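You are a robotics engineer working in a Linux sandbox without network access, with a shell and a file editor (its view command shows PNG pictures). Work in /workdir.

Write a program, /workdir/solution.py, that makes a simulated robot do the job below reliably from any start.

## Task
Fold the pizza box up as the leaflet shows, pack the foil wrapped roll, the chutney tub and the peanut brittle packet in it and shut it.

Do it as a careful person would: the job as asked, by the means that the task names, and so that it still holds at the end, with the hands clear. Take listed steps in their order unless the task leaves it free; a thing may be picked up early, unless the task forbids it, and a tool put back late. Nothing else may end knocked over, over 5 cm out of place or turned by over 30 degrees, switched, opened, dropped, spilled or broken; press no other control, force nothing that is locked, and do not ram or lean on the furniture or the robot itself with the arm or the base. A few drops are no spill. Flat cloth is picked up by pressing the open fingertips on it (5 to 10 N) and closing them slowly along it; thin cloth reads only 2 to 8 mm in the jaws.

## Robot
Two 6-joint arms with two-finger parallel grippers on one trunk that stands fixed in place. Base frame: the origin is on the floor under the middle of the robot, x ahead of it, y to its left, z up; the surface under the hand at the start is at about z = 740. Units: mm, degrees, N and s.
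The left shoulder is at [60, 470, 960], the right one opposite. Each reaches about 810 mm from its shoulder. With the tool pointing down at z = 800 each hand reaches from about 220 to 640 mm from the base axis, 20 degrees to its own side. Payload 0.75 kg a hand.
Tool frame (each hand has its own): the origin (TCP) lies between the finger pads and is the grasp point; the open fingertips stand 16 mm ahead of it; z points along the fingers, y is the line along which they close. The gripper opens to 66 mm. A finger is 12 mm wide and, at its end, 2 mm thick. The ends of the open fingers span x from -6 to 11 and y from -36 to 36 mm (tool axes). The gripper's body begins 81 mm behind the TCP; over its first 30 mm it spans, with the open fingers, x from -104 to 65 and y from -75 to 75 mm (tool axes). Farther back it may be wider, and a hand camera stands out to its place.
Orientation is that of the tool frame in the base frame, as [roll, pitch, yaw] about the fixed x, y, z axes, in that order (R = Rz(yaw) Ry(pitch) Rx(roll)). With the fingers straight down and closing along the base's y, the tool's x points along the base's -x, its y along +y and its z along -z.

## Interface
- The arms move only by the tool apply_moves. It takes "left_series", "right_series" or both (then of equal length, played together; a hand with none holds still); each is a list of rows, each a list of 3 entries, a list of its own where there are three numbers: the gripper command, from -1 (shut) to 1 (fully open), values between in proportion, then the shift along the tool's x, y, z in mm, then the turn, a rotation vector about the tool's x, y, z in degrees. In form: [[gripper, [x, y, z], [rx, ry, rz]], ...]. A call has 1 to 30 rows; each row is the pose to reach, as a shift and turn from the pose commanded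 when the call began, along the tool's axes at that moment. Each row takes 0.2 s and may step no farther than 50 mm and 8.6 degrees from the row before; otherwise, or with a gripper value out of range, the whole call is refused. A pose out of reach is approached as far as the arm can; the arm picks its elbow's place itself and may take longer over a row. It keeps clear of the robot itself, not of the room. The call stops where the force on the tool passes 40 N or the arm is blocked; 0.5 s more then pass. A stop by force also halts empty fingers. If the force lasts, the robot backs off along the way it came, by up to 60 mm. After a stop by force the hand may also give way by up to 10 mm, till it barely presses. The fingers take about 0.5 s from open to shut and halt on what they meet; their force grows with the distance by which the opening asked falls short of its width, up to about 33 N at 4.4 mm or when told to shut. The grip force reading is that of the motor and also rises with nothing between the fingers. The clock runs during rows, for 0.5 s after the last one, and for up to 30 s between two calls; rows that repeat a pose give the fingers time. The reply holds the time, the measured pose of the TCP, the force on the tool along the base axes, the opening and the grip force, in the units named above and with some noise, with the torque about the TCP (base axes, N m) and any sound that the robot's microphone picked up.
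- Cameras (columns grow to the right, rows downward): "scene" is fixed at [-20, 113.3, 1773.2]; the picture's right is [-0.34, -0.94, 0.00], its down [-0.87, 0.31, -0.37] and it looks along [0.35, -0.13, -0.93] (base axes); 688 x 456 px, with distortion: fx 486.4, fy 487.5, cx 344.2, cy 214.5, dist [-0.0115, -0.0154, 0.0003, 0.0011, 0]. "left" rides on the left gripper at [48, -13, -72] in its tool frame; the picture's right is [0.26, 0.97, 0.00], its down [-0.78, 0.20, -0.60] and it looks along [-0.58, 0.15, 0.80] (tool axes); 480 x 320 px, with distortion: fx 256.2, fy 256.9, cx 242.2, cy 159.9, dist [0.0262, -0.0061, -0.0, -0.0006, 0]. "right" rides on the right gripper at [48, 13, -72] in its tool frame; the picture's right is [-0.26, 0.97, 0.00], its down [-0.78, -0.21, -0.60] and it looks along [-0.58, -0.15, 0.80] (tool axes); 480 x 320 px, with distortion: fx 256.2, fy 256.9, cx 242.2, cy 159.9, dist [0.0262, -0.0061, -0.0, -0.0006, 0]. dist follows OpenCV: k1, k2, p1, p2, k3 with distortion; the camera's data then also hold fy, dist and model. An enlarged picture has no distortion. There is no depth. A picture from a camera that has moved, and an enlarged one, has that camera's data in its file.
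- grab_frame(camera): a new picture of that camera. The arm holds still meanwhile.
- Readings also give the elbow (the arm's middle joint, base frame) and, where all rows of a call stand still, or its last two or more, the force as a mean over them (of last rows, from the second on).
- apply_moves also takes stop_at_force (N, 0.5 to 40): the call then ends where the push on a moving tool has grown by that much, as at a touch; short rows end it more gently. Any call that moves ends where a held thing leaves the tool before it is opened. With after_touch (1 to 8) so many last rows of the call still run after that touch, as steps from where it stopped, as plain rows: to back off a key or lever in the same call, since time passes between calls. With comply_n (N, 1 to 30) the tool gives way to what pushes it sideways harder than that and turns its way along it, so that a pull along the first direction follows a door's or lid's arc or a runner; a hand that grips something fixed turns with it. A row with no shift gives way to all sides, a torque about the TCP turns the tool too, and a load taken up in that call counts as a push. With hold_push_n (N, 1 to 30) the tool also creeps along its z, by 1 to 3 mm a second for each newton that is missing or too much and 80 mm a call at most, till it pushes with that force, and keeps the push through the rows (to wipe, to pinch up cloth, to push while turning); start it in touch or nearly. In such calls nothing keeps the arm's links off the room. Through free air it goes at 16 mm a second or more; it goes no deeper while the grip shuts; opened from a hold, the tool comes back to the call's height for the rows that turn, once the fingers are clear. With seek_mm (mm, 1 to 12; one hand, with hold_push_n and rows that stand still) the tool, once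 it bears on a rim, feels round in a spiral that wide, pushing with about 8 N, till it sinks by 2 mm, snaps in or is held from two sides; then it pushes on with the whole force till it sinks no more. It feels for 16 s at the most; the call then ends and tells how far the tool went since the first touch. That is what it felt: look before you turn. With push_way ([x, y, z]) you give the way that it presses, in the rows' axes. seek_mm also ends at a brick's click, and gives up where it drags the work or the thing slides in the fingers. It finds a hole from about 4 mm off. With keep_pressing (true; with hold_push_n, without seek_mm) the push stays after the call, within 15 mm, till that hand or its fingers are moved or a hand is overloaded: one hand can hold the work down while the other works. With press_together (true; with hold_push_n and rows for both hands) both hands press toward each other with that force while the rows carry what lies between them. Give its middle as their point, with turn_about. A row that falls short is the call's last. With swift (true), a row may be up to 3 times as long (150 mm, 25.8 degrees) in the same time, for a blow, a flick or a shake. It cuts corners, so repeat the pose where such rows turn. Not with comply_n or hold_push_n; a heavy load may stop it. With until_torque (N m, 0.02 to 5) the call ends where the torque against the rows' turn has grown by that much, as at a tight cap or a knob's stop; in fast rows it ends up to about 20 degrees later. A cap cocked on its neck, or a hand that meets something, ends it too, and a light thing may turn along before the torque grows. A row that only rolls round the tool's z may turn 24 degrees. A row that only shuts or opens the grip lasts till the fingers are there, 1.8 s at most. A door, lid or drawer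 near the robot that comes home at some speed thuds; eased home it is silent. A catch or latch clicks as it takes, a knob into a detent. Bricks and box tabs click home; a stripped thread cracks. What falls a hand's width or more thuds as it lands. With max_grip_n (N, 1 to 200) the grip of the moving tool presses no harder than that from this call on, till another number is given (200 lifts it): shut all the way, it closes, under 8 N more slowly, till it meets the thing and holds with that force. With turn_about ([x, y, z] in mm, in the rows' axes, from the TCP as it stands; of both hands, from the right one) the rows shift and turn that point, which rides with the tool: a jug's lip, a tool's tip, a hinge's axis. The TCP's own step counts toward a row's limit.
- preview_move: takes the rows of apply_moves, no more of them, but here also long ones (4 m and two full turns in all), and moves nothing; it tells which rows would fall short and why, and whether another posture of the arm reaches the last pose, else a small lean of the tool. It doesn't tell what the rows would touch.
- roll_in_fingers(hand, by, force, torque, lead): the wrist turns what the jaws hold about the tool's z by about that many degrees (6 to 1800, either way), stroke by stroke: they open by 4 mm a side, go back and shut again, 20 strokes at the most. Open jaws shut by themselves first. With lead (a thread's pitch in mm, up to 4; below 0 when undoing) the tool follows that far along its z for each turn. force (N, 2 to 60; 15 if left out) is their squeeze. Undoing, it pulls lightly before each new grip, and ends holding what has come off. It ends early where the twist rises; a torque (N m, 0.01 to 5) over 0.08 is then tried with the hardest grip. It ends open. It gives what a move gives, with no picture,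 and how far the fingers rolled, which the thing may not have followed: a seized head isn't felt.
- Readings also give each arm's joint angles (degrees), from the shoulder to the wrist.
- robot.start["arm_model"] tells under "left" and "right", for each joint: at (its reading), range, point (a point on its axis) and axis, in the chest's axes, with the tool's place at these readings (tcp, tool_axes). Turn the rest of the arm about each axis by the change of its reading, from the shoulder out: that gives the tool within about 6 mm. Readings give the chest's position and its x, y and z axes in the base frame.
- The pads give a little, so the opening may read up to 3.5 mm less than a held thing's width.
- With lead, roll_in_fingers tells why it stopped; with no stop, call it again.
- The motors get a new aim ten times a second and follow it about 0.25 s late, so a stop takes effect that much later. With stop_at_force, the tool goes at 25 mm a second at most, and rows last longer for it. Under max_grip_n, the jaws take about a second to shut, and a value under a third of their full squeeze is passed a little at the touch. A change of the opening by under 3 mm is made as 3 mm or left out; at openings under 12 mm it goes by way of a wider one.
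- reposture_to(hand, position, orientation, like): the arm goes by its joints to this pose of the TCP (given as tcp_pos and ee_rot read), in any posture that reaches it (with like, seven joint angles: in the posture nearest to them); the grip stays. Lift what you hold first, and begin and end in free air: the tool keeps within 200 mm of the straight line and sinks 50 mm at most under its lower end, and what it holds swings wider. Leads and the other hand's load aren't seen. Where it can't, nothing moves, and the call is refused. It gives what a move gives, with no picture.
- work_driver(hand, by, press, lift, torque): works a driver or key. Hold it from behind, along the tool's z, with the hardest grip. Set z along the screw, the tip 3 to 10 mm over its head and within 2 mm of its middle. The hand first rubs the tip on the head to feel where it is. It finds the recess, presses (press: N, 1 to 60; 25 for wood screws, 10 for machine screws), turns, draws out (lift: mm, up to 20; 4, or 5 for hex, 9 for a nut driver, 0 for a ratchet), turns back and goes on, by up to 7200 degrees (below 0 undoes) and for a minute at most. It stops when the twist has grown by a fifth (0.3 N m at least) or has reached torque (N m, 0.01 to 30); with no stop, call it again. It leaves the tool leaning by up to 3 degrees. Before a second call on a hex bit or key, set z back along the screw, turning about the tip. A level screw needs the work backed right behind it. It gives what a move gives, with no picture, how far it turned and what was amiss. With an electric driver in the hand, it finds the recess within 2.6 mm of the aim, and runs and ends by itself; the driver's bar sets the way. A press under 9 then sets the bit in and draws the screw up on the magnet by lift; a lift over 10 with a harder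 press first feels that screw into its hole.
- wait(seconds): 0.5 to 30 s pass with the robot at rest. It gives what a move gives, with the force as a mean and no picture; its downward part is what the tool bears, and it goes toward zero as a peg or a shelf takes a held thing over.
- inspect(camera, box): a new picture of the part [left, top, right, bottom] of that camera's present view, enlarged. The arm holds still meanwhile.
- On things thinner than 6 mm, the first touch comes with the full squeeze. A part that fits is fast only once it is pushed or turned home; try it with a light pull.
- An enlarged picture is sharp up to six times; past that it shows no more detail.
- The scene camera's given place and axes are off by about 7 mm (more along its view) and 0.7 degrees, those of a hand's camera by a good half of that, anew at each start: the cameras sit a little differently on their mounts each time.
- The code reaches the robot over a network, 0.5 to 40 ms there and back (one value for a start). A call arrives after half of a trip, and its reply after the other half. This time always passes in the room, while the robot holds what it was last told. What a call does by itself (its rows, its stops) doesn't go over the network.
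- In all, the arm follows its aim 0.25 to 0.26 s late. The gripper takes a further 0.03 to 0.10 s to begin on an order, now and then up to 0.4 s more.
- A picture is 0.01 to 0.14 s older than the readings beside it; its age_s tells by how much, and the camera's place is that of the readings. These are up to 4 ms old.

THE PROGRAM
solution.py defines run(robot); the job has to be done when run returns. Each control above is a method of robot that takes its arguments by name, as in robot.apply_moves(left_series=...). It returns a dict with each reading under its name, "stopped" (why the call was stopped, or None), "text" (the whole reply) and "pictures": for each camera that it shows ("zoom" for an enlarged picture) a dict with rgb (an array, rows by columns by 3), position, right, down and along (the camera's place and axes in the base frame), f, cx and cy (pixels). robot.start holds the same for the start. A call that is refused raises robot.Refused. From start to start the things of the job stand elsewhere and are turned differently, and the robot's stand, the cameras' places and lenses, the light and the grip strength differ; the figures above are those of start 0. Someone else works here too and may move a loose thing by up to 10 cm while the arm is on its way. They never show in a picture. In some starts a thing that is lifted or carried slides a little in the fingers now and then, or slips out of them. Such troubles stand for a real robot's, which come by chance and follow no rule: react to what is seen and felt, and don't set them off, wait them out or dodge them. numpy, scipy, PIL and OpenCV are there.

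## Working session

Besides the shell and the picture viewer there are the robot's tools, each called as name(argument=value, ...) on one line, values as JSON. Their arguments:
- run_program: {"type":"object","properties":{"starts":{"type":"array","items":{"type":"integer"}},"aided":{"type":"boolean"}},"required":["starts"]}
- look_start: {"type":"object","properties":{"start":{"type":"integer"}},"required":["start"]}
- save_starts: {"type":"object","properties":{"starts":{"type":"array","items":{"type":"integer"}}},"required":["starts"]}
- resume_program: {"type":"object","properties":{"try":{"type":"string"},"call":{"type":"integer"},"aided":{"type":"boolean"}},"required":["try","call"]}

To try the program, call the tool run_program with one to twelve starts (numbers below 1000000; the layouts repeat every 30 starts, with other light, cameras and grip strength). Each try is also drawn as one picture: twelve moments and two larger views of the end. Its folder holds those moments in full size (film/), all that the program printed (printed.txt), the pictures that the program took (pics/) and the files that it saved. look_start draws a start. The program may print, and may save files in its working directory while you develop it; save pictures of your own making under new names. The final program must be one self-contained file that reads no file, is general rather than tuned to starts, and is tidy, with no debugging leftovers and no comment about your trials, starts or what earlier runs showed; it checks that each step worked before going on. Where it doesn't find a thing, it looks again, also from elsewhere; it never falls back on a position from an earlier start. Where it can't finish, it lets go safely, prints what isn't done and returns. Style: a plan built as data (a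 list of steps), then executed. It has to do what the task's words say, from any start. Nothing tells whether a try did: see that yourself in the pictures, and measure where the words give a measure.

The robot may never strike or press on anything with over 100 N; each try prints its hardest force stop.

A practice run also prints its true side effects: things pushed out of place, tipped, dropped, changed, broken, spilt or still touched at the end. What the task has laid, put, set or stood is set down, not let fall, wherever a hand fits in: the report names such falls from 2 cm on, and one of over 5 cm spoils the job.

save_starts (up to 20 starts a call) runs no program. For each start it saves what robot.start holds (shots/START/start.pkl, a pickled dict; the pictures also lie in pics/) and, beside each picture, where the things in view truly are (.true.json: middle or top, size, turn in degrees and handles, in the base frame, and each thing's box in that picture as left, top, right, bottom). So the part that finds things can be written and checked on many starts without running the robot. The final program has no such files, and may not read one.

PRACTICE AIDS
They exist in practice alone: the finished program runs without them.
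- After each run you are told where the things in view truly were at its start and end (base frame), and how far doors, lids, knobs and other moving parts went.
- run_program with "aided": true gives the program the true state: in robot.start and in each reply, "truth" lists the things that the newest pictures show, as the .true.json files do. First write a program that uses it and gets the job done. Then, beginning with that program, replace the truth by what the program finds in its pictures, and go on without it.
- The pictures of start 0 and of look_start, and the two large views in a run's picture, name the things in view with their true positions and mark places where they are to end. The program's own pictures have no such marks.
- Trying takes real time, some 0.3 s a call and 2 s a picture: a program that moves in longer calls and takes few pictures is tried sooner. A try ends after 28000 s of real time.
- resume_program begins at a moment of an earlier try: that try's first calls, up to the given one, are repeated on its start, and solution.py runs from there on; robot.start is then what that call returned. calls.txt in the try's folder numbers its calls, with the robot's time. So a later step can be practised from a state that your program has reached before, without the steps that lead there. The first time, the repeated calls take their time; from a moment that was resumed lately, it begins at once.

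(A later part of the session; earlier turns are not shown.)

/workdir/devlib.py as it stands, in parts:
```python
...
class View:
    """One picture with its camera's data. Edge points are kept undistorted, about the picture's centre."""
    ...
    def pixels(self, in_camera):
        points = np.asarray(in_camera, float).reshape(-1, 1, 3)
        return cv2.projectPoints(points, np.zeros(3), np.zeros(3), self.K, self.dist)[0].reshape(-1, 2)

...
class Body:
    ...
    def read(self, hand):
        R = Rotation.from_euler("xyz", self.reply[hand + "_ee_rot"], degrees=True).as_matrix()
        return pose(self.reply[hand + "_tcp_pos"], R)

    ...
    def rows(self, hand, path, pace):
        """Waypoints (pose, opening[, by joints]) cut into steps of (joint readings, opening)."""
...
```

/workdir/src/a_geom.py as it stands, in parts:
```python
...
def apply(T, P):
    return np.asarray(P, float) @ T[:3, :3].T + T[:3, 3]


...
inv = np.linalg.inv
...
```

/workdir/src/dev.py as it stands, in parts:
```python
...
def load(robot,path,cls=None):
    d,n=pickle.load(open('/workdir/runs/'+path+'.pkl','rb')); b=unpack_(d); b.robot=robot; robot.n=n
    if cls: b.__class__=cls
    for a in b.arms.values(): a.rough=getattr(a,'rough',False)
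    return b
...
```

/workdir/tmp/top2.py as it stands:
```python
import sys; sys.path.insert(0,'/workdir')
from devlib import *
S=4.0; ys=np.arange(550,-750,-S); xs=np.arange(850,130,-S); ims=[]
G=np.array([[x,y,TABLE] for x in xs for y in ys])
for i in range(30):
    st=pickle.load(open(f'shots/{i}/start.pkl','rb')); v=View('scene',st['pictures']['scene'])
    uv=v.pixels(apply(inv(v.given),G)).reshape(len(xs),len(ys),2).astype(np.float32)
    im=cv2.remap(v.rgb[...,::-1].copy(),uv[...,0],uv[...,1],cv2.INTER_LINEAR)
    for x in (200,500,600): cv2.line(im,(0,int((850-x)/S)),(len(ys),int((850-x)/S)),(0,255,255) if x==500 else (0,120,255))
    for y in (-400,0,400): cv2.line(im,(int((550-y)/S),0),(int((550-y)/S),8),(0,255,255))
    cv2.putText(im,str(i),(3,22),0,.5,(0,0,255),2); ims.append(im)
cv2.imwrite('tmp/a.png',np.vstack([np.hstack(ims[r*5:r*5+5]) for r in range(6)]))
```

```bash
cd /workdir; cat devlib.py; python3 tmp/top2.py
```

```text
import cv2
import numpy as np
from scipy.ndimage import map_coordinates
from scipy.spatial import cKDTree
from scipy.spatial.transform import Rotation

TABLE = 740.0
CARD = 2.8
HANDS = ("left", "right")
TIP = np.array([2.5, 0.0, 16.0])      # middle of the shut fingertips, tool frame
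JAW = 66.0


class Trouble(Exception):
    """A step cannot be finished."""


# ---------------------------------------------------------------- poses

def vec(*a):
    return np.array(a, float)


def unit(v):
    return np.asarray(v, float) / np.linalg.norm(v)


def rodrigues(v):
    return cv2.Rodrigues(np.asarray(v, float))[0]


def rotvec(R):
    return Rotation.from_matrix(R).as_rotvec()


def spin(axis, degrees):
    return rodrigues(np.radians(degrees) * unit(axis))


def pose(p=(0, 0, 0), R=np.eye(3)):
    T = np.eye(4)
    T[:3, :3], T[:3, 3] = R, p
    return T


def nudge(x):
    """Pose from a shift and a rotation vector."""
    return pose(x[:3], rodrigues(x[3:6]))


def hinge(point, axis, degrees):
    R = spin(axis, degrees)
    return pose(point - R @ point, R)


def apply(T, P):
    return np.asarray(P, float) @ T[:3, :3].T + T[:3, 3]


def aim(along, camera_side):
    """Tool axes with the fingers pointing `along` and the hand's camera toward `camera_side`."""
    z = unit(along)
    x = unit(camera_side - z * (z @ camera_side))
    return np.c_[x, np.cross(z, x), z]


def blend(A, B, t):
    turn = rodrigues(t * rotvec(A[:3, :3].T @ B[:3, :3]))
    return pose(A[:3, 3] + t * (B[:3, 3] - A[:3, 3]), A[:3, :3] @ turn)


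def gap(A, B):
    """Distance (mm) and angle (degrees) between two poses."""
    return np.linalg.norm(A[:3, 3] - B[:3, 3]), np.degrees(np.linalg.norm(rotvec(A[:3, :3].T @ B[:3, :3])))


X, Y, Z = np.eye(3)
DOWN = aim(-Z, -X)
inv = np.linalg.inv


# ---------------------------------------------------------------- the blank
# Box frame: origin under the middle of the floor panel, y toward the front wall, z up.

def both_halves(half):
    return half + [(-x, y) for x, y in half[::-1]]


def make_panels():
    """name -> (parent, point on the crease, crease axis, outline when flat)"""
    panels = {
        "floor": (None, None, None, both_halves([(81.5, -86.5), (81.5, 86.5)])),
        "front": ("floor", (0, 86.5), X, both_halves([(81.5, 86.5), (82.7, 93), (82.7, 137.6)])),
        "top": ("front", (0, 137.6), X, both_halves([(78.5, 137.6), (78.5, 144.3)])),
        "inner": ("top", (0, 144.3), X, both_halves(
            [(78.5, 144.3), (75.5, 192), (62, 192), (60, 195), (30, 195), (28, 192)])),
        "back": ("floor", (0, -86.5), -X, both_halves([(81, -137.7), (81, -86.5)])),
        "lid": ("back", (0, -137.7), -X, both_halves([(77, -300), (77, -137.7)])),
        "flap": ("lid", (0, -300), -X, both_halves([(60, -343), (71.5, -300)])),
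    }
    side = [(81.5, -83.2), (132, -83.2), (132, 83.2), (81.5, 83.2)]
    ear = [(84.7, 83.2), (130.2, 83.2), (130.2, 121), (120.2, 142), (84.7, 142)]
    wing = [(77, -293), (119.6, -277), (119.6, -191), (111, -175), (101, -160), (92, -150.5), (84, -145.5), (77, -144)]
    for s, name in SIDES.items():
        def put(points, sy=1):
            return [(s * x, sy * y) for x, y in points][::s * sy]
        panels[name + " side"] = ("floor", (s * 81.5, 0), -s * Y, put(side))
        panels[name + " front ear"] = (name + " side", (0, 83.2), X, put(ear))
        panels[name + " back ear"] = (name + " side", (0, -83.2), -X, put(ear, -1))
        panels[name + " wing"] = ("lid", (s * 77, 0), -s * Y, put(wing))
    return panels


SIDES = {1: "far", -1: "near"}
PANELS = make_panels()
CREASES = list(PANELS)[1:]
SLOTS = [[(s * x, y) for x, y in [(26.5, 77), (26.5, 81.5), (63, 81.5), (63, 77)]][::s] for s in SIDES]


def panel_poses(angles):
    """Where each flat panel has gone, in the box frame, at these crease angles."""
    poses = {"floor": np.eye(4)}
    for name in CREASES:
        parent, point, axis, _ = PANELS[name]
        poses[name] = poses[parent] @ hinge(vec(*point, CARD / 2), axis, angles.get(name, 0.0))
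    return poses


def carried_by(name, crease):
    return name is not None and (name == crease or carried_by(PANELS[name][0], crease))


def sample_edges():
    points, tangents, owners = [], [], []
    for i, (name, panel) in enumerate(PANELS.items()):
        for outline in [panel[3]] + (SLOTS if name == "floor" else []):
            outline = np.array(outline, float)
            for a, b in zip(outline, np.roll(outline, -1, 0)):
                n = max(1, int(np.linalg.norm(b - a) / 1.5))
                for z in (0, CARD):
                    points += [[*(a + (k + 0.5) / n * (b - a)), z] for k in range(n)]
                    tangents += [[*unit(b - a), 0]] * n
                    owners += [i] * n
    return np.array(points), np.array(tangents), np.array(owners)


EDGE_POINTS, EDGE_TANGENTS, EDGE_OWNERS = sample_edges()
CARRIED = np.array([[carried_by(name, crease) for crease in CREASES] for name in PANELS])


# ---------------------------------------------------------------- the arms

class Chain:
    """Kinematics of one arm; joint angles in degrees."""
    USED = [0, 1, 3, 4, 5, 6]

    def __init__(self, model, chest):
        def pick(key):
            return np.array(model[key], float)[self.USED]
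        self.zero, self.range = pick("at"), pick("range")
        self.points = pick("point") + chest
        self.axes = np.array([unit(a) for a in pick("axis")])
        self.tool = pose(model["tcp"] + chest, Rotation.from_matrix(np.transpose(model["tool_axes"])).as_matrix())

    def forward(self, q):
        """Tool pose, and a point on and the direction of each joint axis."""
        T, points, axes = np.eye(4), [], []
        for point, axis, angle in zip(self.points, self.axes, q - self.zero):
            points.append(apply(T, point))
            axes.append(T[:3, :3] @ axis)
            T = T @ hinge(point, axis, angle)
        return T @ self.tool, np.array(points), np.array(axes)

    def solve(self, goal, q):
        """Joint angles near q that reach the goal, or None."""
        q = np.array(q, float)
        for _ in range(40):
            T, points, axes = self.forward(q)
            miss = np.r_[goal[:3, 3] - T[:3, 3], 200 * cv2.Rodrigues(goal[:3, :3] @ T[:3, :3].T)[0].ravel()]
            if np.linalg.norm(miss) < 0.05:
                return q
            J = np.r_[np.cross(axes, T[:3, 3] - points).T, 200 * axes.T]
            step = np.linalg.solve(J.T @ J + 10 * np.eye(6), J.T @ miss)
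            q += np.degrees(step * min(1, 0.3 / np.abs(step).max()))
        return None

    def lag(self, q):
        """Degrees by which each joint sags under the arm's weight, and by which friction holds it back."""
        T, points, axes = self.forward(q)
        masses = [(0.8, points[1:3].mean(0)), (0.5, points[2:4].mean(0)), (0.4, points[3:5].mean(0)),
                  (0.67, points[4] + 100 * T[:3, 2])]
        torque = np.array([sum(0.0098 * m * np.cross(c - points[j], -Z) @ axes[j] for m, c in masses[max(j - 1, 0):])
                           for j in range(5)] + [0])
        friction = vec(0.13, 0.12, 0.19, 0.19, 0.18, 0.15) + vec(0, 0.095, 0.07, 0, 0, 0) * np.abs(torque)
        return vec(0, 0.15, 0.1, 0.57, 0.33, 0) * torque, friction

    def natural(self, goal):
        """A first guess at the elbow-up posture for a goal."""
        reach = apply(goal, (0, 0, -200)) - self.points[1]
        start = self.points[4] - self.points[1]
        swing = np.degrees(np.arctan2(np.cross(start, reach)[2], start[:2] @ reach[:2])) * self.axes[0][2]
        q = vec(self.zero[0] + swing, 30, 85, 0, 65, 0)
        T, _, axes = self.forward(q)
        q[5] = np.degrees(np.arctan2(np.cross(T[:3, 0], goal[:3, 0]) @ axes[5], T[:3, 0] @ goal[:3, 0]))
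        return q

    def margin(self, q):
        """Degrees left to the nearest joint limit or to a straight elbow."""
        if q is None:
            return -90.0
        return min((q - self.range[:, 0]).min(), (self.range[:, 1] - q).min(), q[2] - 20)


# ---------------------------------------------------------------- pictures

def sample(image, uv):
    return map_coordinates(image, uv.T[::-1], order=1, mode="nearest")


class View:
    """One picture with its camera's data. Edge points are kept undistorted, about the picture's centre."""

    def __init__(self, camera, picture):
        self.camera, self.rgb, self.f = camera, picture["rgb"], picture["f"]
        self.K = np.array([[self.f, 0, picture["cx"]], [0, picture.get("fy", self.f), picture["cy"]], [0, 0, 1.0]])
        self.dist = np.array(picture.get("dist", np.zeros(5)), float)
        axes = np.c_[picture["right"], picture["down"], picture["along"]]
        self.given = pose(picture["position"], Rotation.from_matrix(axes).as_matrix())
        self.smooth = cv2.GaussianBlur(self.rgb.astype(np.float32), (0, 0), 0.7)
        self.warmth = (self.smooth[..., 0] - self.smooth[..., 2]) / (self.smooth.sum(2) + 20)
        self.q = self.width = None

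    def ideal(self, uv):
        if not len(uv):
            return np.zeros((0, 2))
        return cv2.undistortPoints(np.asarray(uv, float).reshape(-1, 1, 2), self.K, self.dist).reshape(-1, 2) * self.f

    def pixels(self, in_camera):
        points = np.asarray(in_camera, float).reshape(-1, 1, 3)
        return cv2.projectPoints(points, np.zeros(3), np.zeros(3), self.K, self.dist)[0].reshape(-1, 2)

    def card_outline(self):
        """Points where brown card borders on the blue table, with outward normals."""
        red, warmth = self.smooth[..., 0], self.warmth
        tint = red - self.smooth[..., 2]
        found = []
        for across, (a, b) in enumerate(((tint[:-1], tint[1:]), (tint[:, :-1], tint[:, 1:]))):
            v, u = np.nonzero(a * b < 0)
            t = a[v, u] / (a[v, u] - b[v, u])
            found.append(np.c_[u + t * across, v + t * (1 - across)])
        uv = np.vstack(found)
        gy, gx = np.gradient(cv2.GaussianBlur(np.clip(warmth, -0.12, 0.12), (0, 0), 1.2))
        n = -np.c_[sample(gx, uv), sample(gy, uv)]
        n /= np.linalg.norm(n, axis=1)[:, None] + 1e-9
        brown = (warmth > 0.1) & (warmth < 0.3)
        card_red = np.median(red[brown]) if brown.any() else 255
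        good = (np.maximum(sample(warmth, uv - 2 * n), sample(warmth, uv - 3.5 * n)) > 0.085)
        good &= np.minimum(sample(warmth, uv + 2 * n), sample(warmth, uv + 3.5 * n)) < -0.07
        good &= (sample(warmth, uv - 5 * n) < 0.33) & (sample(red, uv - 5 * n) > 0.45 * card_red)
        return self.ideal(uv[good]), n[good]

    def dark_outline(self):
        """Points where something black borders on anything lighter, with outward normals."""
        light = self.smooth.sum(2) + 20
        level = np.log(light)
        v, u = np.nonzero(cv2.Canny(np.clip((level - 3) * 60, 0, 255).astype(np.uint8), 25, 60, L2gradient=True))
        gy, gx = np.gradient(level)
        uv, n = np.c_[u, v].astype(float), np.c_[gx[v, u], gy[v, u]]
        n /= np.linalg.norm(n, axis=1)[:, None] + 1e-9
        dark, bright = sample(light, uv - 4 * n), sample(light, uv + 4 * n)
        good = (bright > 1.6 * dark) & (dark < 0.5 * np.percentile(light, 85))
        uv, n, half = uv[good], n[good], (dark + bright)[good] / 2
        for _ in range(3):
            slope = np.maximum(sample(light, uv + n / 2) - sample(light, uv - n / 2), 1)
            uv = uv + n * np.clip((half - sample(light, uv)) / slope, -1, 1)[:, None]
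        return self.ideal(uv), n


def project_edges(points, tangents, f):
    """Ideal pixels and picture normals of edge points given in the camera's frame."""
    xy = points[:, :2] / np.maximum(points[:, 2:], 1)
    way = tangents[:, :2] - xy * tangents[:, 2:]
    way /= np.linalg.norm(way, axis=1)[:, None] + 1e-9
    return xy * f, np.c_[way[:, 1], -way[:, 0]]


def finger_edges(width):
    """Points and tangents along the outline of both fingertips, tool frame."""
    points, tangents = [], []
    for s in (1, -1):
        y = width / 2 + 0.1
        for a, b in (((7.2, y + 2.86, 16), (13.5, y + 14.9, -14)), ((-1.5, y, 16), (6.5, y, 16)),
                     ((-2.3, y, 16), (-14.5, y + 3.5, -19))):
            a, b = vec(*a) * (1, s, 1), vec(*b) * (1, s, 1)
            points += [a + t * (b - a) for t in np.linspace(0.08, 0.92, 25)]
            tangents += [b - a] * 25
    return np.array(points), np.array(tangents)


def placed_edges(poses, which=slice(None)):
    T = np.array(list(poses.values()))[EDGE_OWNERS[which]]
    points = np.einsum("nij,nj->ni", T[:, :3, :3], EDGE_POINTS[which]) + T[:, :3, 3]
    return points, np.einsum("nij,nj->ni", T[:, :3, :3], EDGE_TANGENTS[which])


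def silhouette(view, poses):
    """Edge points on the box's outer outline: indices, ideal pixels, outward normals. Poses: camera frame."""
    points, tangents = placed_edges(poses)
    xy, n = project_edges(points, tangents, view.f)
    border = 80
    origin = view.K[:2, 2] + border
    mask = np.zeros([2 * (size + 2 * border) for size in view.rgb.shape[:2]], np.uint8)

    def corners(name, outline, heights):
        P = apply(poses[name], [(x, y, z) for z in heights for x, y in outline])
        return ((P[:, :2] / np.maximum(P[:, 2:], 10) * view.f + origin) * 32).clip(-1e7, 1e7).astype(np.int32)

    for name, panel in PANELS.items():
        if name == "inner":
            for z in (0, CARD / 2, CARD):
                cv2.fillPoly(mask, [corners(name, panel[3], [z])], 1, shift=4)
        else:
            cv2.fillConvexPoly(mask, cv2.convexHull(corners(name, panel[3], (0, CARD))), 1, shift=4)
        for slot in SLOTS if name == "floor" else ():
            cv2.fillConvexPoly(mask, corners(name, slot, [CARD / 2]), 0, shift=4)

    def bare(p):
        u, v = np.round((p + origin) * 2).clip(-1, 1e6).astype(int).T
        inside = (u >= 0) & (v >= 0) & (u < mask.shape[1]) & (v < mask.shape[0])
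        return inside & (mask[v * inside, u * inside] == 0)

    ahead, behind = bare(xy + n), bare(xy - n)
    which = np.nonzero((ahead != behind) & (points[:, 2] > 15))[0]
    return which, xy[which], np.where(ahead[:, None], n, -n)[which]


def pair(xy, n, other_xy, other_n, radius):
    """For each edge point the nearest like-facing other one, and whether it is near enough."""
    weight = 2 * radius + 3
    far, nearest = cKDTree(np.c_[other_xy, weight * other_n]).query(np.c_[xy, weight * n])
    return nearest, far < 2.5 * radius + 3


def pixel_slopes(points, n, f):
    """How far an edge moves along its normal for each mm that its point moves in the camera's frame."""
    return np.c_[n, -(n * points[:, :2]).sum(1) / points[:, 2]] * f / points[:, 2:]


class Belief:
    """Joint estimate, with covariance, of the arms' and cameras' errors, the box's pose and its crease angles."""
    JOINTS = {"left": slice(0, 6), "right": slice(6, 12)}
    FOOT = {"left": slice(12, 18), "right": slice(18, 24)}
    MOUNT = {"left": slice(24, 30), "right": slice(30, 36), "scene": slice(36, 42)}
    BOX = slice(42, 48)
    FOLDS = slice(48, 48 + len(CREASES))
< truncated lines 356-418 >
            T = self.eye(view)
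            _, points, axes = self.chains[view.camera].forward(view.q)
            back = np.kron(np.eye(2), T[:3, :3].T)
            G[:, self.JOINTS[view.camera]] = back @ np.radians(np.c_[np.cross(axes, T[:3, 3] - points), axes]).T
            lever = np.cross(np.eye(3), T[:3, 3] - points[1]).T
            G[:, self.FOOT[view.camera]] = back @ np.block([[np.eye(3), lever], [np.zeros((3, 3)), np.eye(3)]])
        return G

    def refine(self, measure, radii):
        """Robust Gauss-Newton update; measure(radius) gives misses (px), their slopes and their noise."""
        x0, prior, H = self.x.copy(), inv(self.P), None
        for radius in radii:
            miss, J, noise = measure(radius)
            if len(miss) < 12:
                self.x = x0
                return np.zeros(0)
            w = 1 / (1 + (2 * miss / radius) ** 2) / np.maximum(noise, 2 * radius) ** 2
            H = J.T @ (J * w[:, None]) + prior
            self.x = self.x - np.linalg.solve(H, J.T @ (w * miss) + prior @ (self.x - x0))
        self.P = inv(H)
        return miss

    def see_fingers(self, view, tool):
        """Learn how a hand's camera sits on its mount from its own fingertips. `tool` is the pose as read."""
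        seen, facing = view.dark_outline()
        if len(seen) < 50:
            return 0.0
        points, tangents = finger_edges(view.width)
        middles = np.c_[np.full(len(points), 2), np.sign(points[:, 1]) * (view.width / 2 + 3), np.zeros(len(points))]

        def measure(radius):
            T = inv(view.given @ nudge(self.x[self.MOUNT[view.camera]])) @ tool
            P = apply(T, points)
            xy, n = project_edges(P, tangents @ T[:3, :3].T, view.f)
            n *= np.sign(((xy - project_edges(apply(T, middles), P, view.f)[0]) * n).sum(1))[:, None]
            nearest, good = pair(xy, n, seen, facing, radius)
            slopes = pixel_slopes(P, n, view.f)
            J = np.zeros((len(P), len(self.x)))
            J[:, self.MOUNT[view.camera]] = -np.c_[slopes, np.cross(P, slopes)]
            return ((xy - seen[nearest]) * n).sum(1)[good], J[good], 3.0

        return np.sum(np.abs(self.refine(measure, (25, 15, 10, 6, 4, 2, 1.5, 1.5))) < 0.8) / len(points)

    def see_box(self, view, reach):
        """Fit the box to a picture, searching `reach` mm wide. Gives the share of the outline that fits."""
        seen, facing = view.card_outline()
        if len(seen) < 30:
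            return 0.0
        self.reset(self.JITTER, 0, [0.01] * 3 + [1e-5] * 3 if view.camera == "scene" else [0.5] * 3 + [0.003] * 3)
        scale = view.f / np.linalg.norm(self.eye(view)[:3, 3] - self.box[:3, 3])
        G = self.eye_slopes(view)

        def measure(radius):
            world = inv(self.eye(view))
            box = world @ self.box
            poses = {name: box @ T for name, T in panel_poses(self.angles).items()}
            which, xy, n = silhouette(view, poses)
            if len(which) < 12:
                return [], None, None
            nearest, good = pair(seen, facing, xy, n, radius)
            which, xy, n = which[nearest[good]], xy[nearest[good]], n[nearest[good]]
            P = placed_edges(poses, which)[0]
            slopes = pixel_slopes(P, n, view.f)
            J = -np.c_[slopes, np.cross(P, slopes)] @ G
            J[:, self.BOX] = np.c_[slopes @ world[:3, :3], np.cross(P - box[:3, 3], slopes) @ world[:3, :3]]
            for i, crease in enumerate(CREASES):
                _, point, axis, _ = PANELS[crease]
                swing = np.cross(poses[crease][:3, :3] @ axis, P - apply(poses[crease], (*point, CARD / 2)))
                J[:, self.FOLDS.start + i] = np.radians((swing * slopes).sum(1)) * CARRIED[EDGE_OWNERS[which], i]
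            return ((xy - seen[good]) * n).sum(1), J, 3.0 * max(1, scale)

        radii = [r for r in reach * scale * 0.7 ** np.arange(14) if r > 1.5] + [1.5] * 3
        miss = self.refine(measure, radii)
        return np.sum(np.abs(miss) < max(1.2, scale)) / len(seen)


# ---------------------------------------------------------------- the robot

def finger(R, point, width=0.0, which=0):
    """Tool pose that puts the inner end of one fingertip (which: +1, -1; 0 for the middle) at a point."""
    return pose(point - R @ (TIP + which * width / 2 * Y), R)


class Body:
    """The robot, driven in true coordinates."""

    def __init__(self, robot):
        self.robot, self.reply = robot, robot.start
        chest = np.array(robot.start["chest position"], float)
        self.chains = {h: Chain(robot.start["arm_model"][h], chest) for h in HANDS}
        self.belief = Belief(self.chains)
        self.overview = View("scene", robot.start["pictures"]["scene"])
        self.wanted, self.way, self.trim, self.sent = {}, {}, {}, {}
        self.jaw = {h: JAW for h in HANDS}
        for h in HANDS:
            self.take_stock(h)

    def take_stock(self, hand):
        """Go on from where the arm stands."""
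        self.wanted[hand], self.way[hand], self.trim[hand] = self.q(hand), np.zeros(6), np.zeros(6)
        self.sent[hand] = self.command(hand, self.q(hand))

    def command(self, hand, q):
        """The pose to ask for so that the joints come to q in spite of weight and friction."""
        self.way[hand] = np.clip(self.way[hand] + (q - self.wanted[hand]) / 0.15, -1, 1)
        self.wanted[hand] = q
        sag, friction = self.chains[hand].lag(q)
        return self.chains[hand].forward(q - sag + friction * self.way[hand] + self.trim[hand])[0]

    def q(self, hand):
        return np.array(self.reply[hand + "_joint angles"], float)[Chain.USED]

    def read(self, hand):
        R = Rotation.from_euler("xyz", self.reply[hand + "_ee_rot"], degrees=True).as_matrix()
        return pose(self.reply[hand + "_tcp_pos"], R)

    def tool(self, hand):
        return self.belief.correction(hand, self.q(hand)) @ self.read(hand)

    def goal(self, hand):
        q = self.wanted[hand]
        return self.belief.correction(hand, q) @ self.chains[hand].forward(q)[0]

    def width(self, hand):
        return self.reply[hand + "_grip_width"]

    def posture(self, hand, goal):
        """Joint readings for a goal in the elbow-up posture, or None."""
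        q = self.belief.joints_for(hand, goal, self.chains[hand].natural(goal))
        if q is not None:
            q[5] = (q[5] + 180) % 360 - 180
        return q

    def rows(self, hand, path, pace):
        """Waypoints (pose, opening[, by joints]) cut into steps of (joint readings, opening)."""
        chain, rows = self.chains[hand], []
        here, q, jaw = self.goal(hand), self.wanted[hand], self.jaw[hand]
        for goal, opening, *by_joints in path:
            goal, jaw = here if goal is None else goal, jaw if opening is None else opening
            far, turn = gap(here, goal)
            if by_joints:
                end = self.posture(hand, goal)
                n = 1 if end is None else int(max(far / pace, np.abs(end - q).max() / 5, turn / 5)) + 1
                steps = [end] if end is None else list(np.linspace(q, end, n + 1)[1:])
            else:
                n, steps = int(max(far / pace, turn / min(6, pace / 2))) + 1, []
                for i in range(n):
                    steps.append(q if q is None else self.belief.joints_for(hand, blend(here, goal, (i + 1) / n), q))
                    q = steps[-1]
            if min(map(chain.margin, steps)) < 0:
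                raise Trouble(f"the {hand} hand cannot reach {goal[:3, 3].round()}")
            rows += [(step, jaw) for step in steps]
            here, q = goal, steps[-1]
        return rows

    def move(self, pace=30.0, **paths):
        """Run both hands' waypoints together. False if the robot stopped."""
        options = {k: paths.pop(k) for k in list(paths) if k not in HANDS}
        plans = {h: self.rows(h, path, pace) for h, path in paths.items()}
        count = max(map(len, plans.values()))
        for first in range(0, count, 30):
            series, last = {}, {}
            for h, rows in plans.items():
                series[h + "_series"] = []
                for i in range(first, min(first + 30, count)):
                    q, self.jaw[h] = rows[min(i, len(rows) - 1)]
                    last[h] = self.command(h, q)
                    step = inv(self.sent[h]) @ last[h]
                    turn = np.degrees(rotvec(step[:3, :3]))
                    series[h + "_series"].append([2 * self.jaw[h] / JAW - 1, step[:3, 3].tolist(), turn.tolist()])
            self.reply = self.robot.apply_moves(**series, **options)
            self.sent.update(last)
            if self.reply["stopped"]:
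                for h in plans:
                    self.take_stock(h)
                return False
        return True

    def settle(self, *hands, within=1.2):
        """Work against friction and sag until the hands stand at their goals."""
        for _ in range(6):
            off = [h for h in hands if np.linalg.norm(apply(self.tool(h), TIP) - apply(self.goal(h), TIP)) > within]
            if not off:
                break
            for h in off:
                miss = np.clip(self.wanted[h] - self.q(h), -1.5, 1.5)
                self.trim[h] += 0.8 * miss
                self.way[h] = np.where(np.abs(miss) > 0.15, np.sign(miss), self.way[h])
            self.move(**{h: [(None, None)] for h in off})

    def picture(self, camera):
        view = View(camera, self.robot.grab_frame(camera=camera)["pictures"][camera])
        if camera != "scene":
            view.q, view.width = self.q(camera), self.width(camera)
        return view

    def enlarged(self, points, margin=10):
        """An enlarged scene picture that holds these points."""
        uv = self.overview.pixels(apply(inv(self.belief.eye(self.overview)), points))
        size = self.overview.rgb.shape[1::-1]
        box = np.r_[np.clip(uv.min(0) - margin, 0, np.subtract(size, 40)), np.clip(uv.max(0) + margin, 40, size)]
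        return View("scene", self.robot.inspect(camera="scene", box=[int(b) for b in box])["pictures"]["zoom"])


# ---- dev helpers
import pickle, os
np.set_printoptions(precision=1,suppress=True,linewidth=200)
TN={'right side':'near side','left side':'far side','front wall':'front','wall top':'top','inner wall':'inner','back wall':'back','lid':'lid','right front ear':'near front ear','left front ear':'far front ear','right back ear':'near back ear','left back ear':'far back ear','left lid wing':'far wing','right lid wing':'near wing','lid flap':'flap'}
def short(n): return ''.join(w[0] for w in n.split()) if ' ' in n else n
def truth(r):
    t=r.get('truth'); t=t['things'] if isinstance(t,dict) else t
    return {o['name']:o for o in t or []}
def tru(r):
    T=truth(r); s=''
    if 'pizza box' in T: b=T['pizza box']; s=f"box {[int(v) for v in b['centre']]} {(b['yaw'])%360-180:.0f} t{b['tilt']} "
    return s+' '.join(f"{short(v)}={T['pizza box '+k]['now']:.0f}" for k,v in TN.items() if 'pizza box '+k in T and abs(T['pizza box '+k]['now'])>0.5)
def LOG(*a):
    with open('log.txt','a') as f: print(*a,file=f)
class Rec:
    def __init__(s,robot): s.robot=robot; s.start=robot.start; s.Refused=robot.Refused; s.calls=[]; s.n=0; s.body=None
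    def __getattr__(s,name):
        def f(**kw):
            r=getattr(s.robot,name)(**kw); s.n+=1; s.last=r
            s.calls.append((name,kw,{k:v for k,v in r.items() if k!='pictures'}))
            if r.get('stopped'): LOG('STOP',s.n,r['stopped'])
            extra=[l for l in r['text'].split('\n') if not l.startswith(('left','right','chest','time_s','taken')) and 'times; it has' not in l]
            if extra: LOG('TEXT',s.n,extra)
            return r
        return f
def show(b,h,tag=''):
    B=inv(b.belief.box); p=apply(B@b.tool(h),TIP); g=apply(B@b.goal(h),TIP)
    LOG(b.robot.n,tag,h[0],'tip',p,'err',p-g,'F',B[:3,:3]@b.reply[h+'_contact_force'],'w',b.width(h),b.reply[h+'_grip_force'],'|',tru(b.reply))
def est(b):
    x=b.belief.x[Belief.BOX]; return f"est {x[:3]} {np.degrees(x[5]):.1f} "+' '.join(f"{short(k)}={v:.0f}~{b.belief.doubt(k):.0f}" for k,v in b.belief.angles.items() if abs(v)>1)
def overlay(belief,view,k=1):
    im=cv2.resize(view.rgb[...,::-1],None,fx=k,fy=k,interpolation=cv2.INTER_CUBIC); M=inv(belief.eye(view))@belief.box
    for (n,v),T in zip(PANELS.items(),panel_poses(belief.angles).values()):
        for poly in [v[3]]+(SLOTS if n=='floor' else []):
            poly=np.array(poly); P=np.vstack([np.linspace(a,b,12) for a,b in zip(poly,np.roll(poly,-1,0))])
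            Q=apply(M@T,np.c_[P,np.full(len(P),CARD)]); ok=(Q[:,2]>10)&(np.linalg.norm(Q[:,:2],axis=1)<1.5*Q[:,2]); uv=(view.pixels(Q)+.5)*k-.5
            for i in range(0,len(P)-1):
                if ok[i] and ok[i+1]: cv2.line(im,tuple((uv[i]*16).astype(int).tolist()),tuple((uv[i+1]*16).astype(int).tolist()),(0,255,0),1,cv2.LINE_AA,4)
    return im
def save(b,name):
    d=dict(b.__dict__); d.pop('robot'); d['belief']=(b.belief.x,b.belief.P); d['chains']={h:c.__dict__ for h,c in b.chains.items()}; d['overview']=b.overview.__dict__
    d['reply']={k:v for k,v in b.reply.items() if k!='pictures'}
    pickle.dump((d,b.robot.n),open(name+'.pkl','wb')); LOG('saved',name,'at call',b.robot.n)
def load(robot,path,cls=None):
    d,n=pickle.load(open(path,'rb')); cls=cls or Body; b=cls.__new__(cls); b.__dict__.update(d); b.robot=robot; robot.n=n
    def mk(c,dd): o=c.__new__(c); o.__dict__.update(dd); return o
    b.chains={h:mk(Chain,c) for h,c in d['chains'].items()}; b.overview=mk(View,d['overview']); b.belief=Belief(b.chains); b.belief.x,b.belief.P=d['belief']
    return b
def run(robot):
    r=Rec(robot)
    try: main(r)
    except Exception:
        import traceback; LOG(traceback.format_exc()); print(traceback.format_exc()[-300:])
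    pickle.dump(r.calls,open('calls.pkl','wb'))
def cal(b):
    robot=b.robot; bel=b.belief
    T=truth(robot.start)['pizza box']
    bel.reset(bel.BOX,[*T['centre'][:2],TABLE,0,0,np.radians(T['yaw']%360-180)],[10,10,.2,.001,.001,.05])
    b.move(left=[(pose([350,400,1050],DOWN),None)],right=[(pose([400,-600,1050],DOWN),None)])
    v=b.enlarged(apply(bel.box,[[x,y,0] for x in (-135,135) for y in (-345,195)])); LOG('scene',bel.see_box(v,25),est(b))
    for h,s in (('left',1),('right',-1)):
        for p,R in (([330,20*s,920],spin(Z,-60*s)@DOWN),([330,20*s,850],spin(X,-25*s)@spin(Z,-90*s)@DOWN),([310,0,830],spin(Y,-10)@DOWN),([400,20*s,830],spin(X,-20*s)@spin(Z,-150*s)@DOWN)):
            b.move(**{h:[(pose(p,R),None),(None,None)]}); v=b.picture(h)
            LOG(h,'%.2f %.2f'%(bel.see_fingers(v,b.read(h)),bel.see_box(v,30)),b.tool(h)[:3,3]-p,b.wanted[h]-b.q(h),est(b))
        b.move(**{h:[(pose([350,250*s,950],spin(Z,-90*s)@DOWN),None)]})
def tips(b,h,tag=''):
    B=inv(b.belief.box); T=B@b.tool(h); w=b.width(h)
    LOG(b.robot.n,tag,h[0],'+',apply(T,TIP+w/2*Y),'-',apply(T,TIP-w/2*Y),'F',B[:3,:3]@b.reply[h+'_contact_force'],'w',w,b.reply[h+'_grip_force'],'|',tru(b.reply))
```

View /workdir/tmp/a.png

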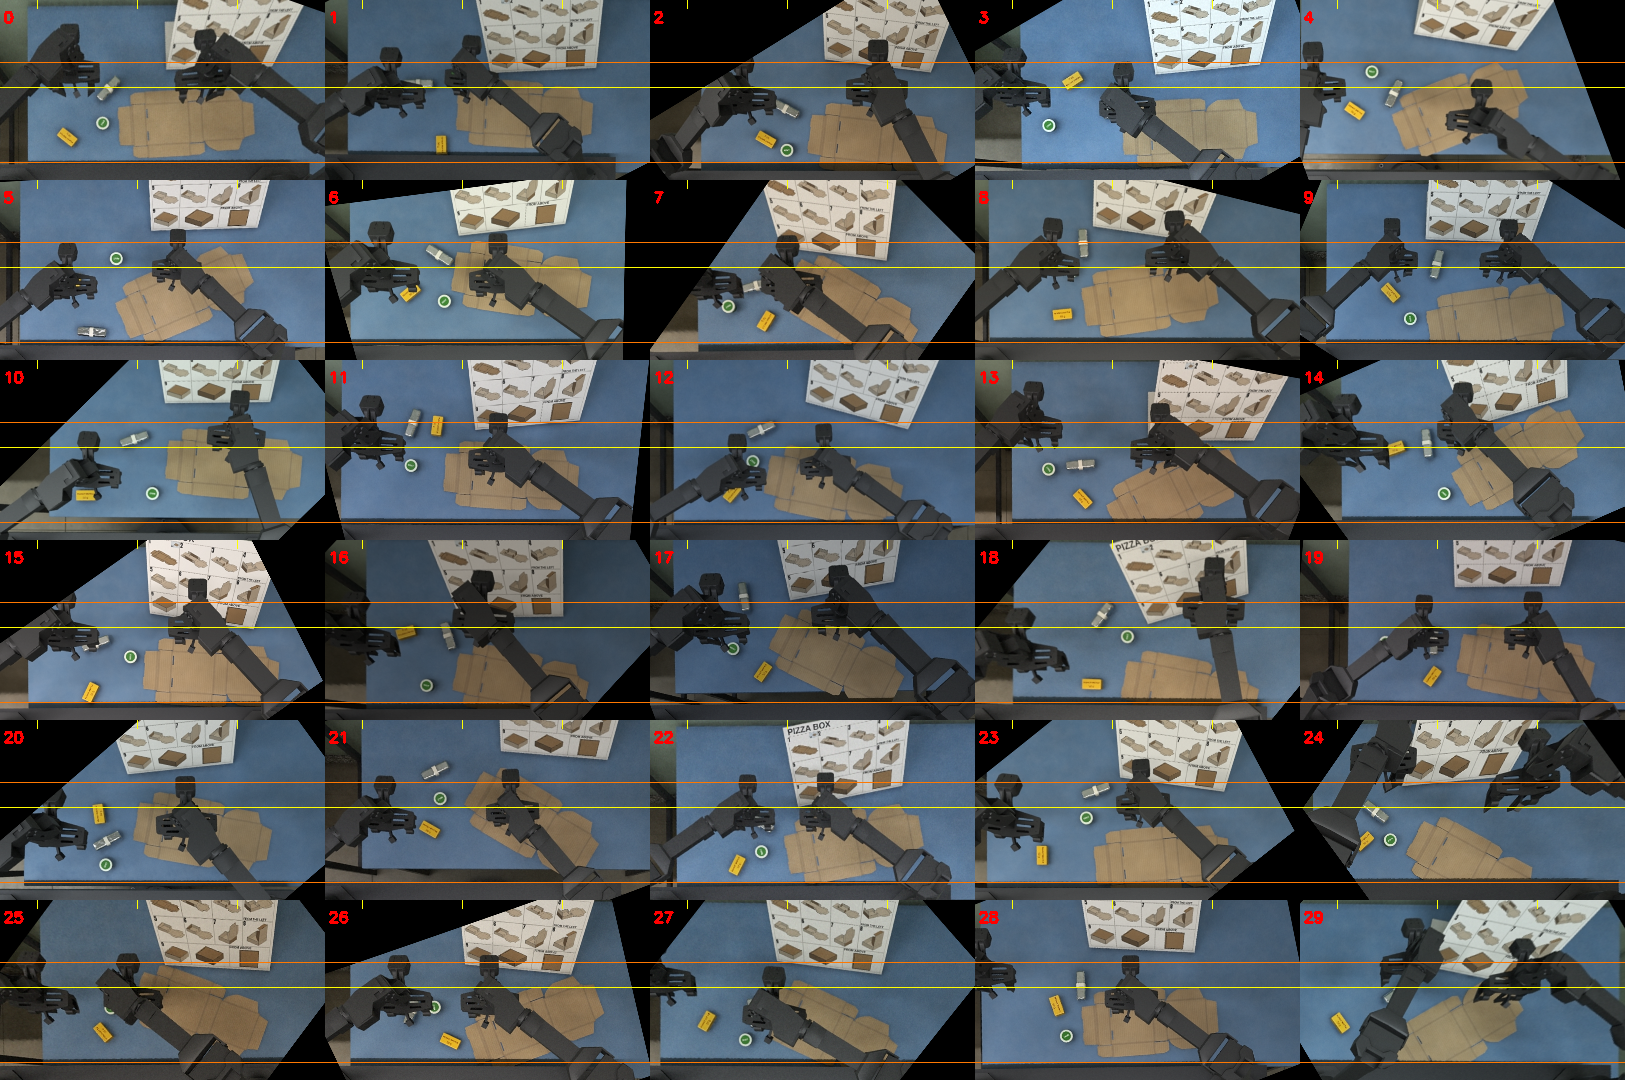

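```bash
cd /workdir
cat > lib.py <<'E'
import glob
exec(''.join(open(f).read() for f in sorted(glob.glob('/workdir/src/[a-e]_*.py'))+['/workdir/src/dev.py']))
import json
def things(path):
    t=json.load(open(path)); t=t['things'] if isinstance(t,dict) else t
    return {o['name']:o for o in t}
E
python3 - <<'E'
from lib import *
ims=[]; rows=[]
for i in range(30):
    T=things(f'shots/{i}/pics/000_scene.true.json'); row=f'{i}: '
    for cam in ('left','right'):
        Tc=things(f'shots/{i}/pics/000_{cam}.true.json'); im=cv2.imread(f'shots/{i}/pics/000_{cam}.png')
        for n in ('foil wrapped roll','chutney tub','peanut brittle packet'):
            if n in Tc:
                T.setdefault(n,Tc[n]); l,t,r,b=Tc[n]['box']; u,v=(l+r)//2,(t+b)//2
                if 40<u<440 and 40<v<280: ims.append((n,cv2.resize(im[v-40:v+40,u-40:u+40],(120,120),interpolation=cv2.INTER_CUBIC)))
    for n in ('foil wrapped roll','chutney tub','peanut brittle packet'):
        if n in T: c=T[n]['centre']; row+=f"{n[0]}{c[0]:.0f},{c[1]:.0f},{T[n]['yaw']%180:.0f}({np.hypot(c[0]-60,c[1]-470):.0f}) "
    rows.append(row)
print('\n'.join(rows))
out=[]
for n,k in (('foil wrapped roll',24),('chutney tub',12),('peanut brittle packet',12)):
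    L=[a for m,a in ims if m==n][:k]; L+=[np.zeros((120,120,3),np.uint8)]*(k-len(L)); out+=[np.hstack(L[j:j+12]) for j in range(0,k,12)]
cv2.imwrite('tmp/a.png',np.vstack(out))
E
```

```text
Traceback (most recent call last):
  File "<stdin>", line 9, in <module>
KeyError: 'box'
```

View /workdir/tmp/a.png

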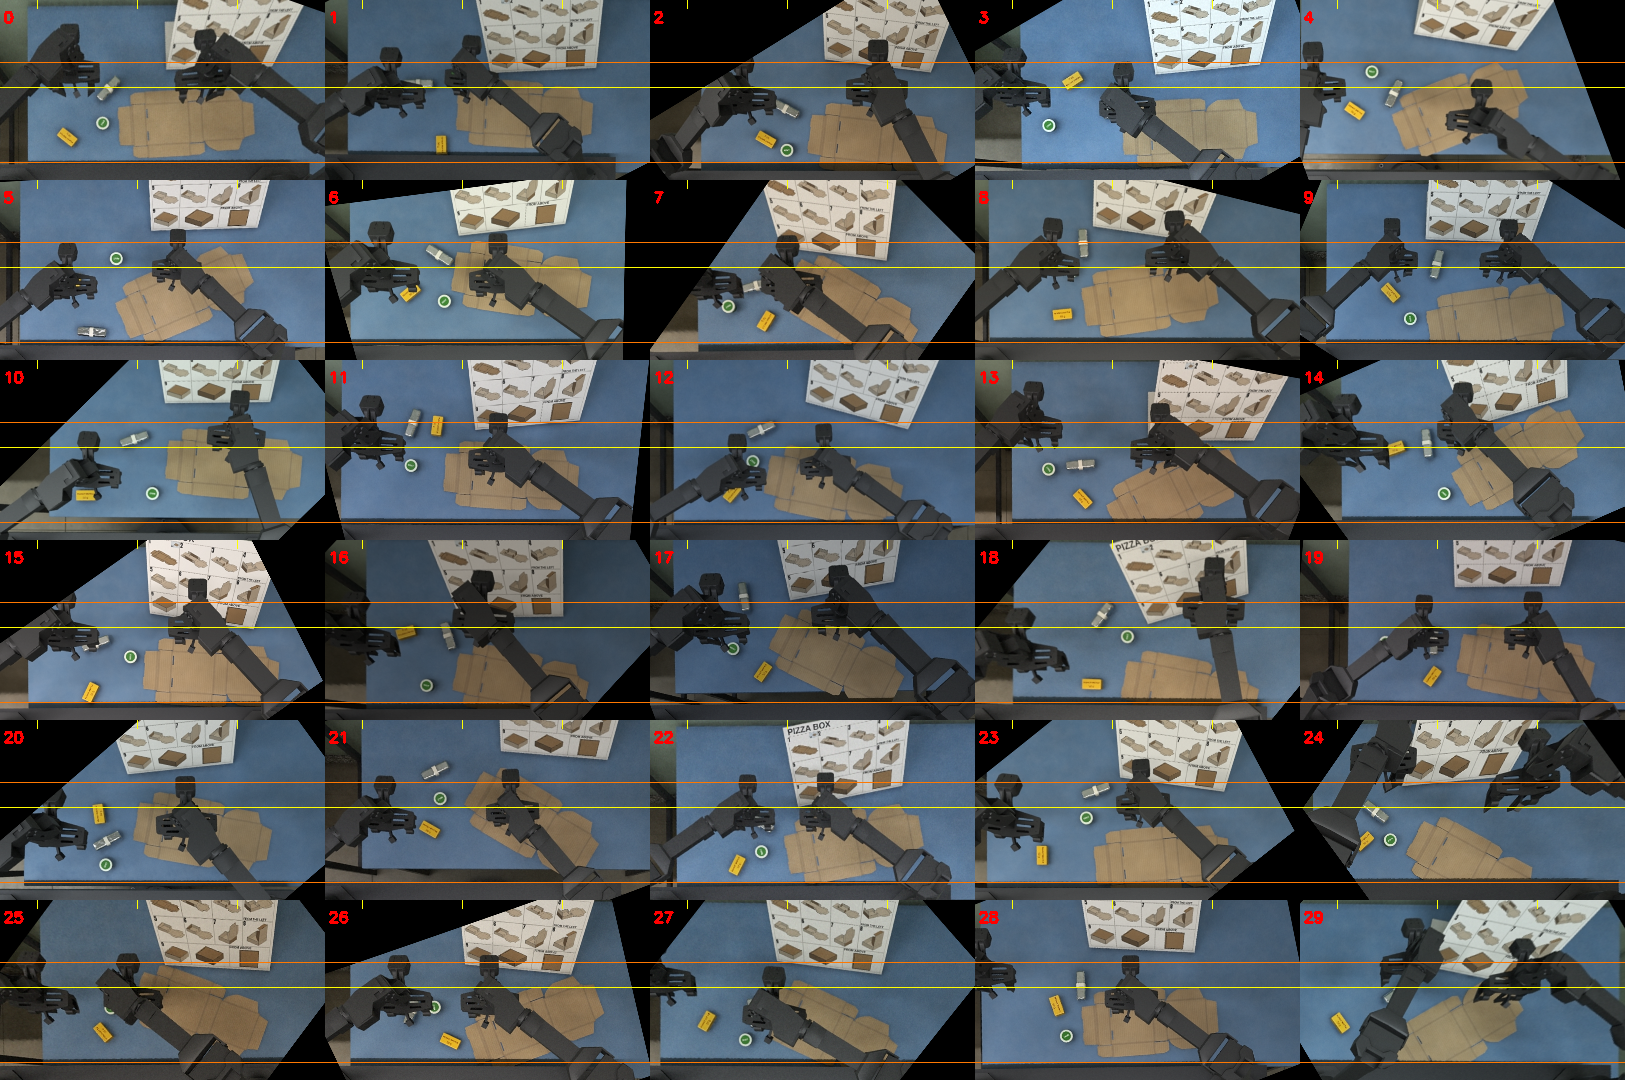

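```bash
cd /workdir; python3 - <<'E'
from lib import *
ims=[]; rows=[]
for i in range(30):
    T=things(f'shots/{i}/pics/000_scene.true.json'); row=f'{i}: '
    for cam in ('left','right'):
        Tc=things(f'shots/{i}/pics/000_{cam}.true.json'); im=cv2.imread(f'shots/{i}/pics/000_{cam}.png')
        for n in ('foil wrapped roll','chutney tub','peanut brittle packet'):
            if n in Tc:
                T.setdefault(n,Tc[n])
                if 'box' not in Tc[n]: continue
                l,t,r,b=Tc[n]['box']; u,v=(l+r)//2,(t+b)//2
                if 40<u<440 and 40<v<280: ims.append((n,cv2.resize(im[v-40:v+40,u-40:u+40],(120,120),interpolation=cv2.INTER_CUBIC)))
    for n in ('foil wrapped roll','chutney tub','peanut brittle packet'):
        if n in T: c=T[n]['centre']; row+=f"{n[0]}{c[0]:.0f},{c[1]:.0f},{T[n]['yaw']%180:.0f} "
    rows.append(row)
print('|'.join(rows))
out=[]
for n,k in (('foil wrapped roll',24),('chutney tub',12),('peanut brittle packet',12)):
    L=[a for m,a in ims if m==n][:k]; L+=[np.zeros((120,120,3),np.uint8)]*(k-len(L)); out+=[np.hstack(L[j:j+12]) for j in range(0,k,12)]
cv2.imwrite('tmp/b.png',np.vstack(out))
E
```

```text
0: f491,125,137 c352,148,148 p301,288,51 |1: f472,162,92 c500,32,178 p233,72,2 |2: f419,8,62 c257,2,94 p300,86,60 |3: f435,-7,173 c355,228,129 p533,137,122 |4: f476,176,156 c561,263,76 p408,331,56 |5: f238,164,86 c522,68,86 p430,229,172 |6: f532,95,56 c352,74,133 p390,207,130 |7: f437,108,105 c355,216,121 p298,75,148 |8: f578,120,4 c468,161,139 p299,203,96 |9: f505,9,167 c289,113,10 p394,191,43 |10: f543,10,109 c329,-65,83 p321,198,91 |11: f588,205,161 c416,208,79 p579,107,173 |12: f561,100,114 c433,130,48 p314,213,140 |13: f420,125,95 c400,248,36 p286,116,43 |14: f494,48,6 c293,-22,48 p476,177,108 |15: f442,170,109 c386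,30,173 p248,192,154 |16: f477,59,18 c277,141,76 p492,228,106 |17: f609,164,8 c403,207,60 p313,93,144 |18: f535,38,145 c449,-65,168 p262,76,89 |19: f445,5,178 c433,195,159 p304,11,145 |20: f364,114,118 c270,116,156 p470,147,8 |21: f615,104,117 c504,83,119 p387,126,60 |22: f442,111,55 c325,107,16 p276,205,153 |23: f568,60,110 c457,94,110 p312,272,1 |24: f471,251,51 c356,196,119 p355,297,132 |25: f504,83,129 c408,104,1 p313,142,40 |26: f396,201,162 c408,110,10 p278,49,65 |27: f389,128,9 c283,153,100 p356,308,151 |28: f512,101,1 c312,158,116 p435,197,18 |29: f474,162,126 p353,382,36 
```

View /workdir/tmp/b.png

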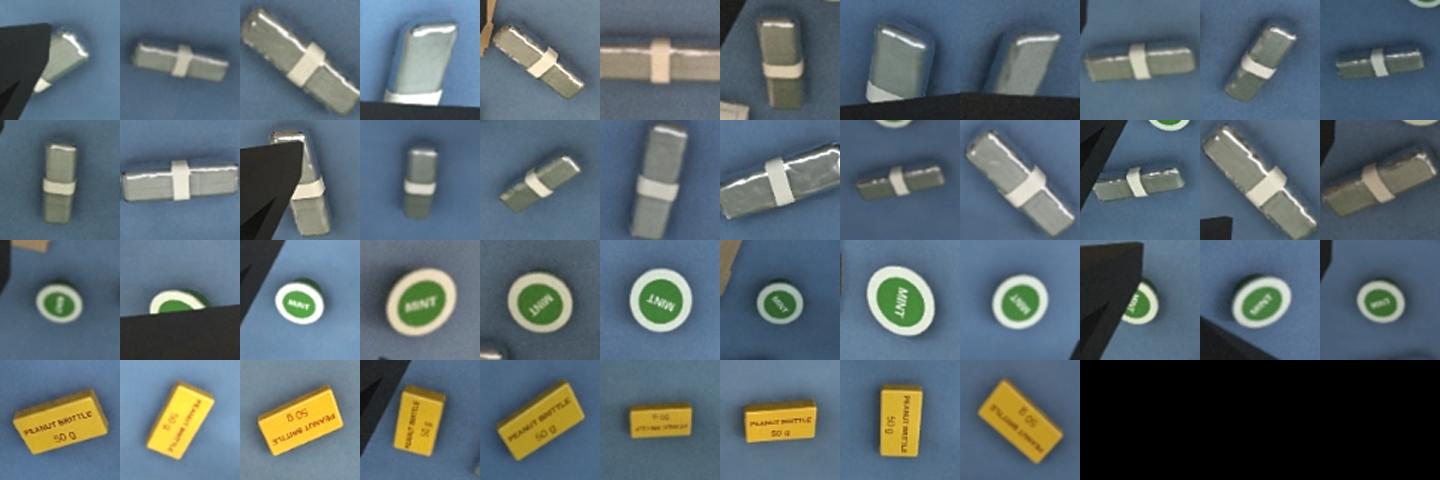

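```bash
cd /workdir; python3 - <<'E'
from lib import *
np.set_printoptions(precision=2)
def feat(rgb):
    s=np.log(cv2.GaussianBlur(rgb.astype(np.float32),(0,0),0.7)+8); return np.dstack([s[...,0]-s[...,2],s[...,1]-(s[...,0]+s[...,2])/2,s[...,1]])
R={k:[] for k in 'table card roll band packet green rim dark'.split()}
for i in range(30):
    st=pickle.load(open(f'shots/{i}/start.pkl','rb'))
    for cam in ('scene','left','right'):
        v=View(cam,st['pictures'][cam]); F=feat(v.rgb); T=things(f'shots/{i}/pics/000_{cam}.true.json')
        def at(P):
            Q=apply(inv(v.given),np.array(P,float).reshape(-1,3)); uv=v.pixels(Q); ok=(Q[:,2]>0)&(uv>2).all(1)&(uv<np.array(v.rgb.shape[1::-1])-2).all(1)
            return F[uv[ok,1].astype(int),uv[ok,0].astype(int)]
        G=at([[x,y,740] for x in range(270,600,10) for y in range(-500,330,10)])
        lo=np.percentile(G[:,0],15); t=np.median(G[G[:,0]<lo+0.12],0); R['table'].append(t)
        c=G[(G[:,0]-t[0]>0.85)&(G[:,0]-t[0]<1.6)&(G[:,2]>t[2]-0.5)]
        if len(c)>80: R['card'].append(np.median(c,0)-t)
        d=F[F[...,2]<t[2]-0.5]
        if len(d)>500: R['dark'].append(np.median(d,0)-t)
        for n,o in T.items():
            if 'box' not in o or n.startswith('pizza'): continue
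            l,tt,r,b=o['box']; W=F[tt:b,l:r].reshape(-1,3)-t
            if len(W)<250: continue
            if n[0]=='p': R['packet'].append(np.median(W[W[:,0]>1.3],0))
            if n[0]=='c' and (W[:,1]>.35).sum()>20: R['green'].append(np.median(W[W[:,1]>.35],0)); R['rim'].append(np.median(W[W[:,2]>np.percentile(W[:,2],85)],0))
            if n[0]=='f':
                m=(W[:,0]>.3)&(W[:,2]>-.35)
                if m.sum()>100: R['roll'].append(np.median(W[m],0)); R['band'].append(np.median(W[W[:,2]>np.percentile(W[:,2],96)],0))
for k,v in R.items(): v=np.array(v); print(k,len(v),*np.nanpercentile(v,(0,5,50,95,100),axis=0).T)
E
```

```text
table 90 [-0.57 -0.51 -0.41 -0.26  0.02] [-0.01  0.    0.02  0.05  0.06] [3.64 4.5  4.72 4.95 5.11]
card 14 [0.85 0.85 0.86 0.94 0.95] [0.04 0.04 0.04 0.04 0.04] [-0.18 -0.15  0.1   0.18  0.19]
roll 65 [0.4  0.43 0.45 0.47 0.47] [-0.    0.01  0.02  0.04  0.06] [-0.18  0.05  0.22  0.37  0.39]
band 65 [0.38 0.42 0.5  0.52 0.53] [-0.03 -0.01  0.01  0.02  0.02] [0.22 0.38 0.61 0.72 0.74]
packet 41 [1.42 1.56 1.81 1.93 1.97] [0.32 0.34 0.47 0.52 0.54] [-0.4   0.27  0.43  0.5   0.52]
green 47 [0.24 0.51 0.55 0.58 0.59] [0.46 0.49 0.55 0.64 0.69] [-0.01  0.02  0.1   0.18  1.1 ]
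rim 47 [0.13 0.41 0.44 0.46 0.48] [-0.01  0.03  0.05  0.06  0.07] [0.46 0.56 0.65 0.75 1.66]
dark 90 [0.16 0.39 0.42 0.46 0.46] [-0.02 -0.01  0.01  0.02  0.05] [-1.23 -1.18 -1.05 -0.66 -0.59]
```

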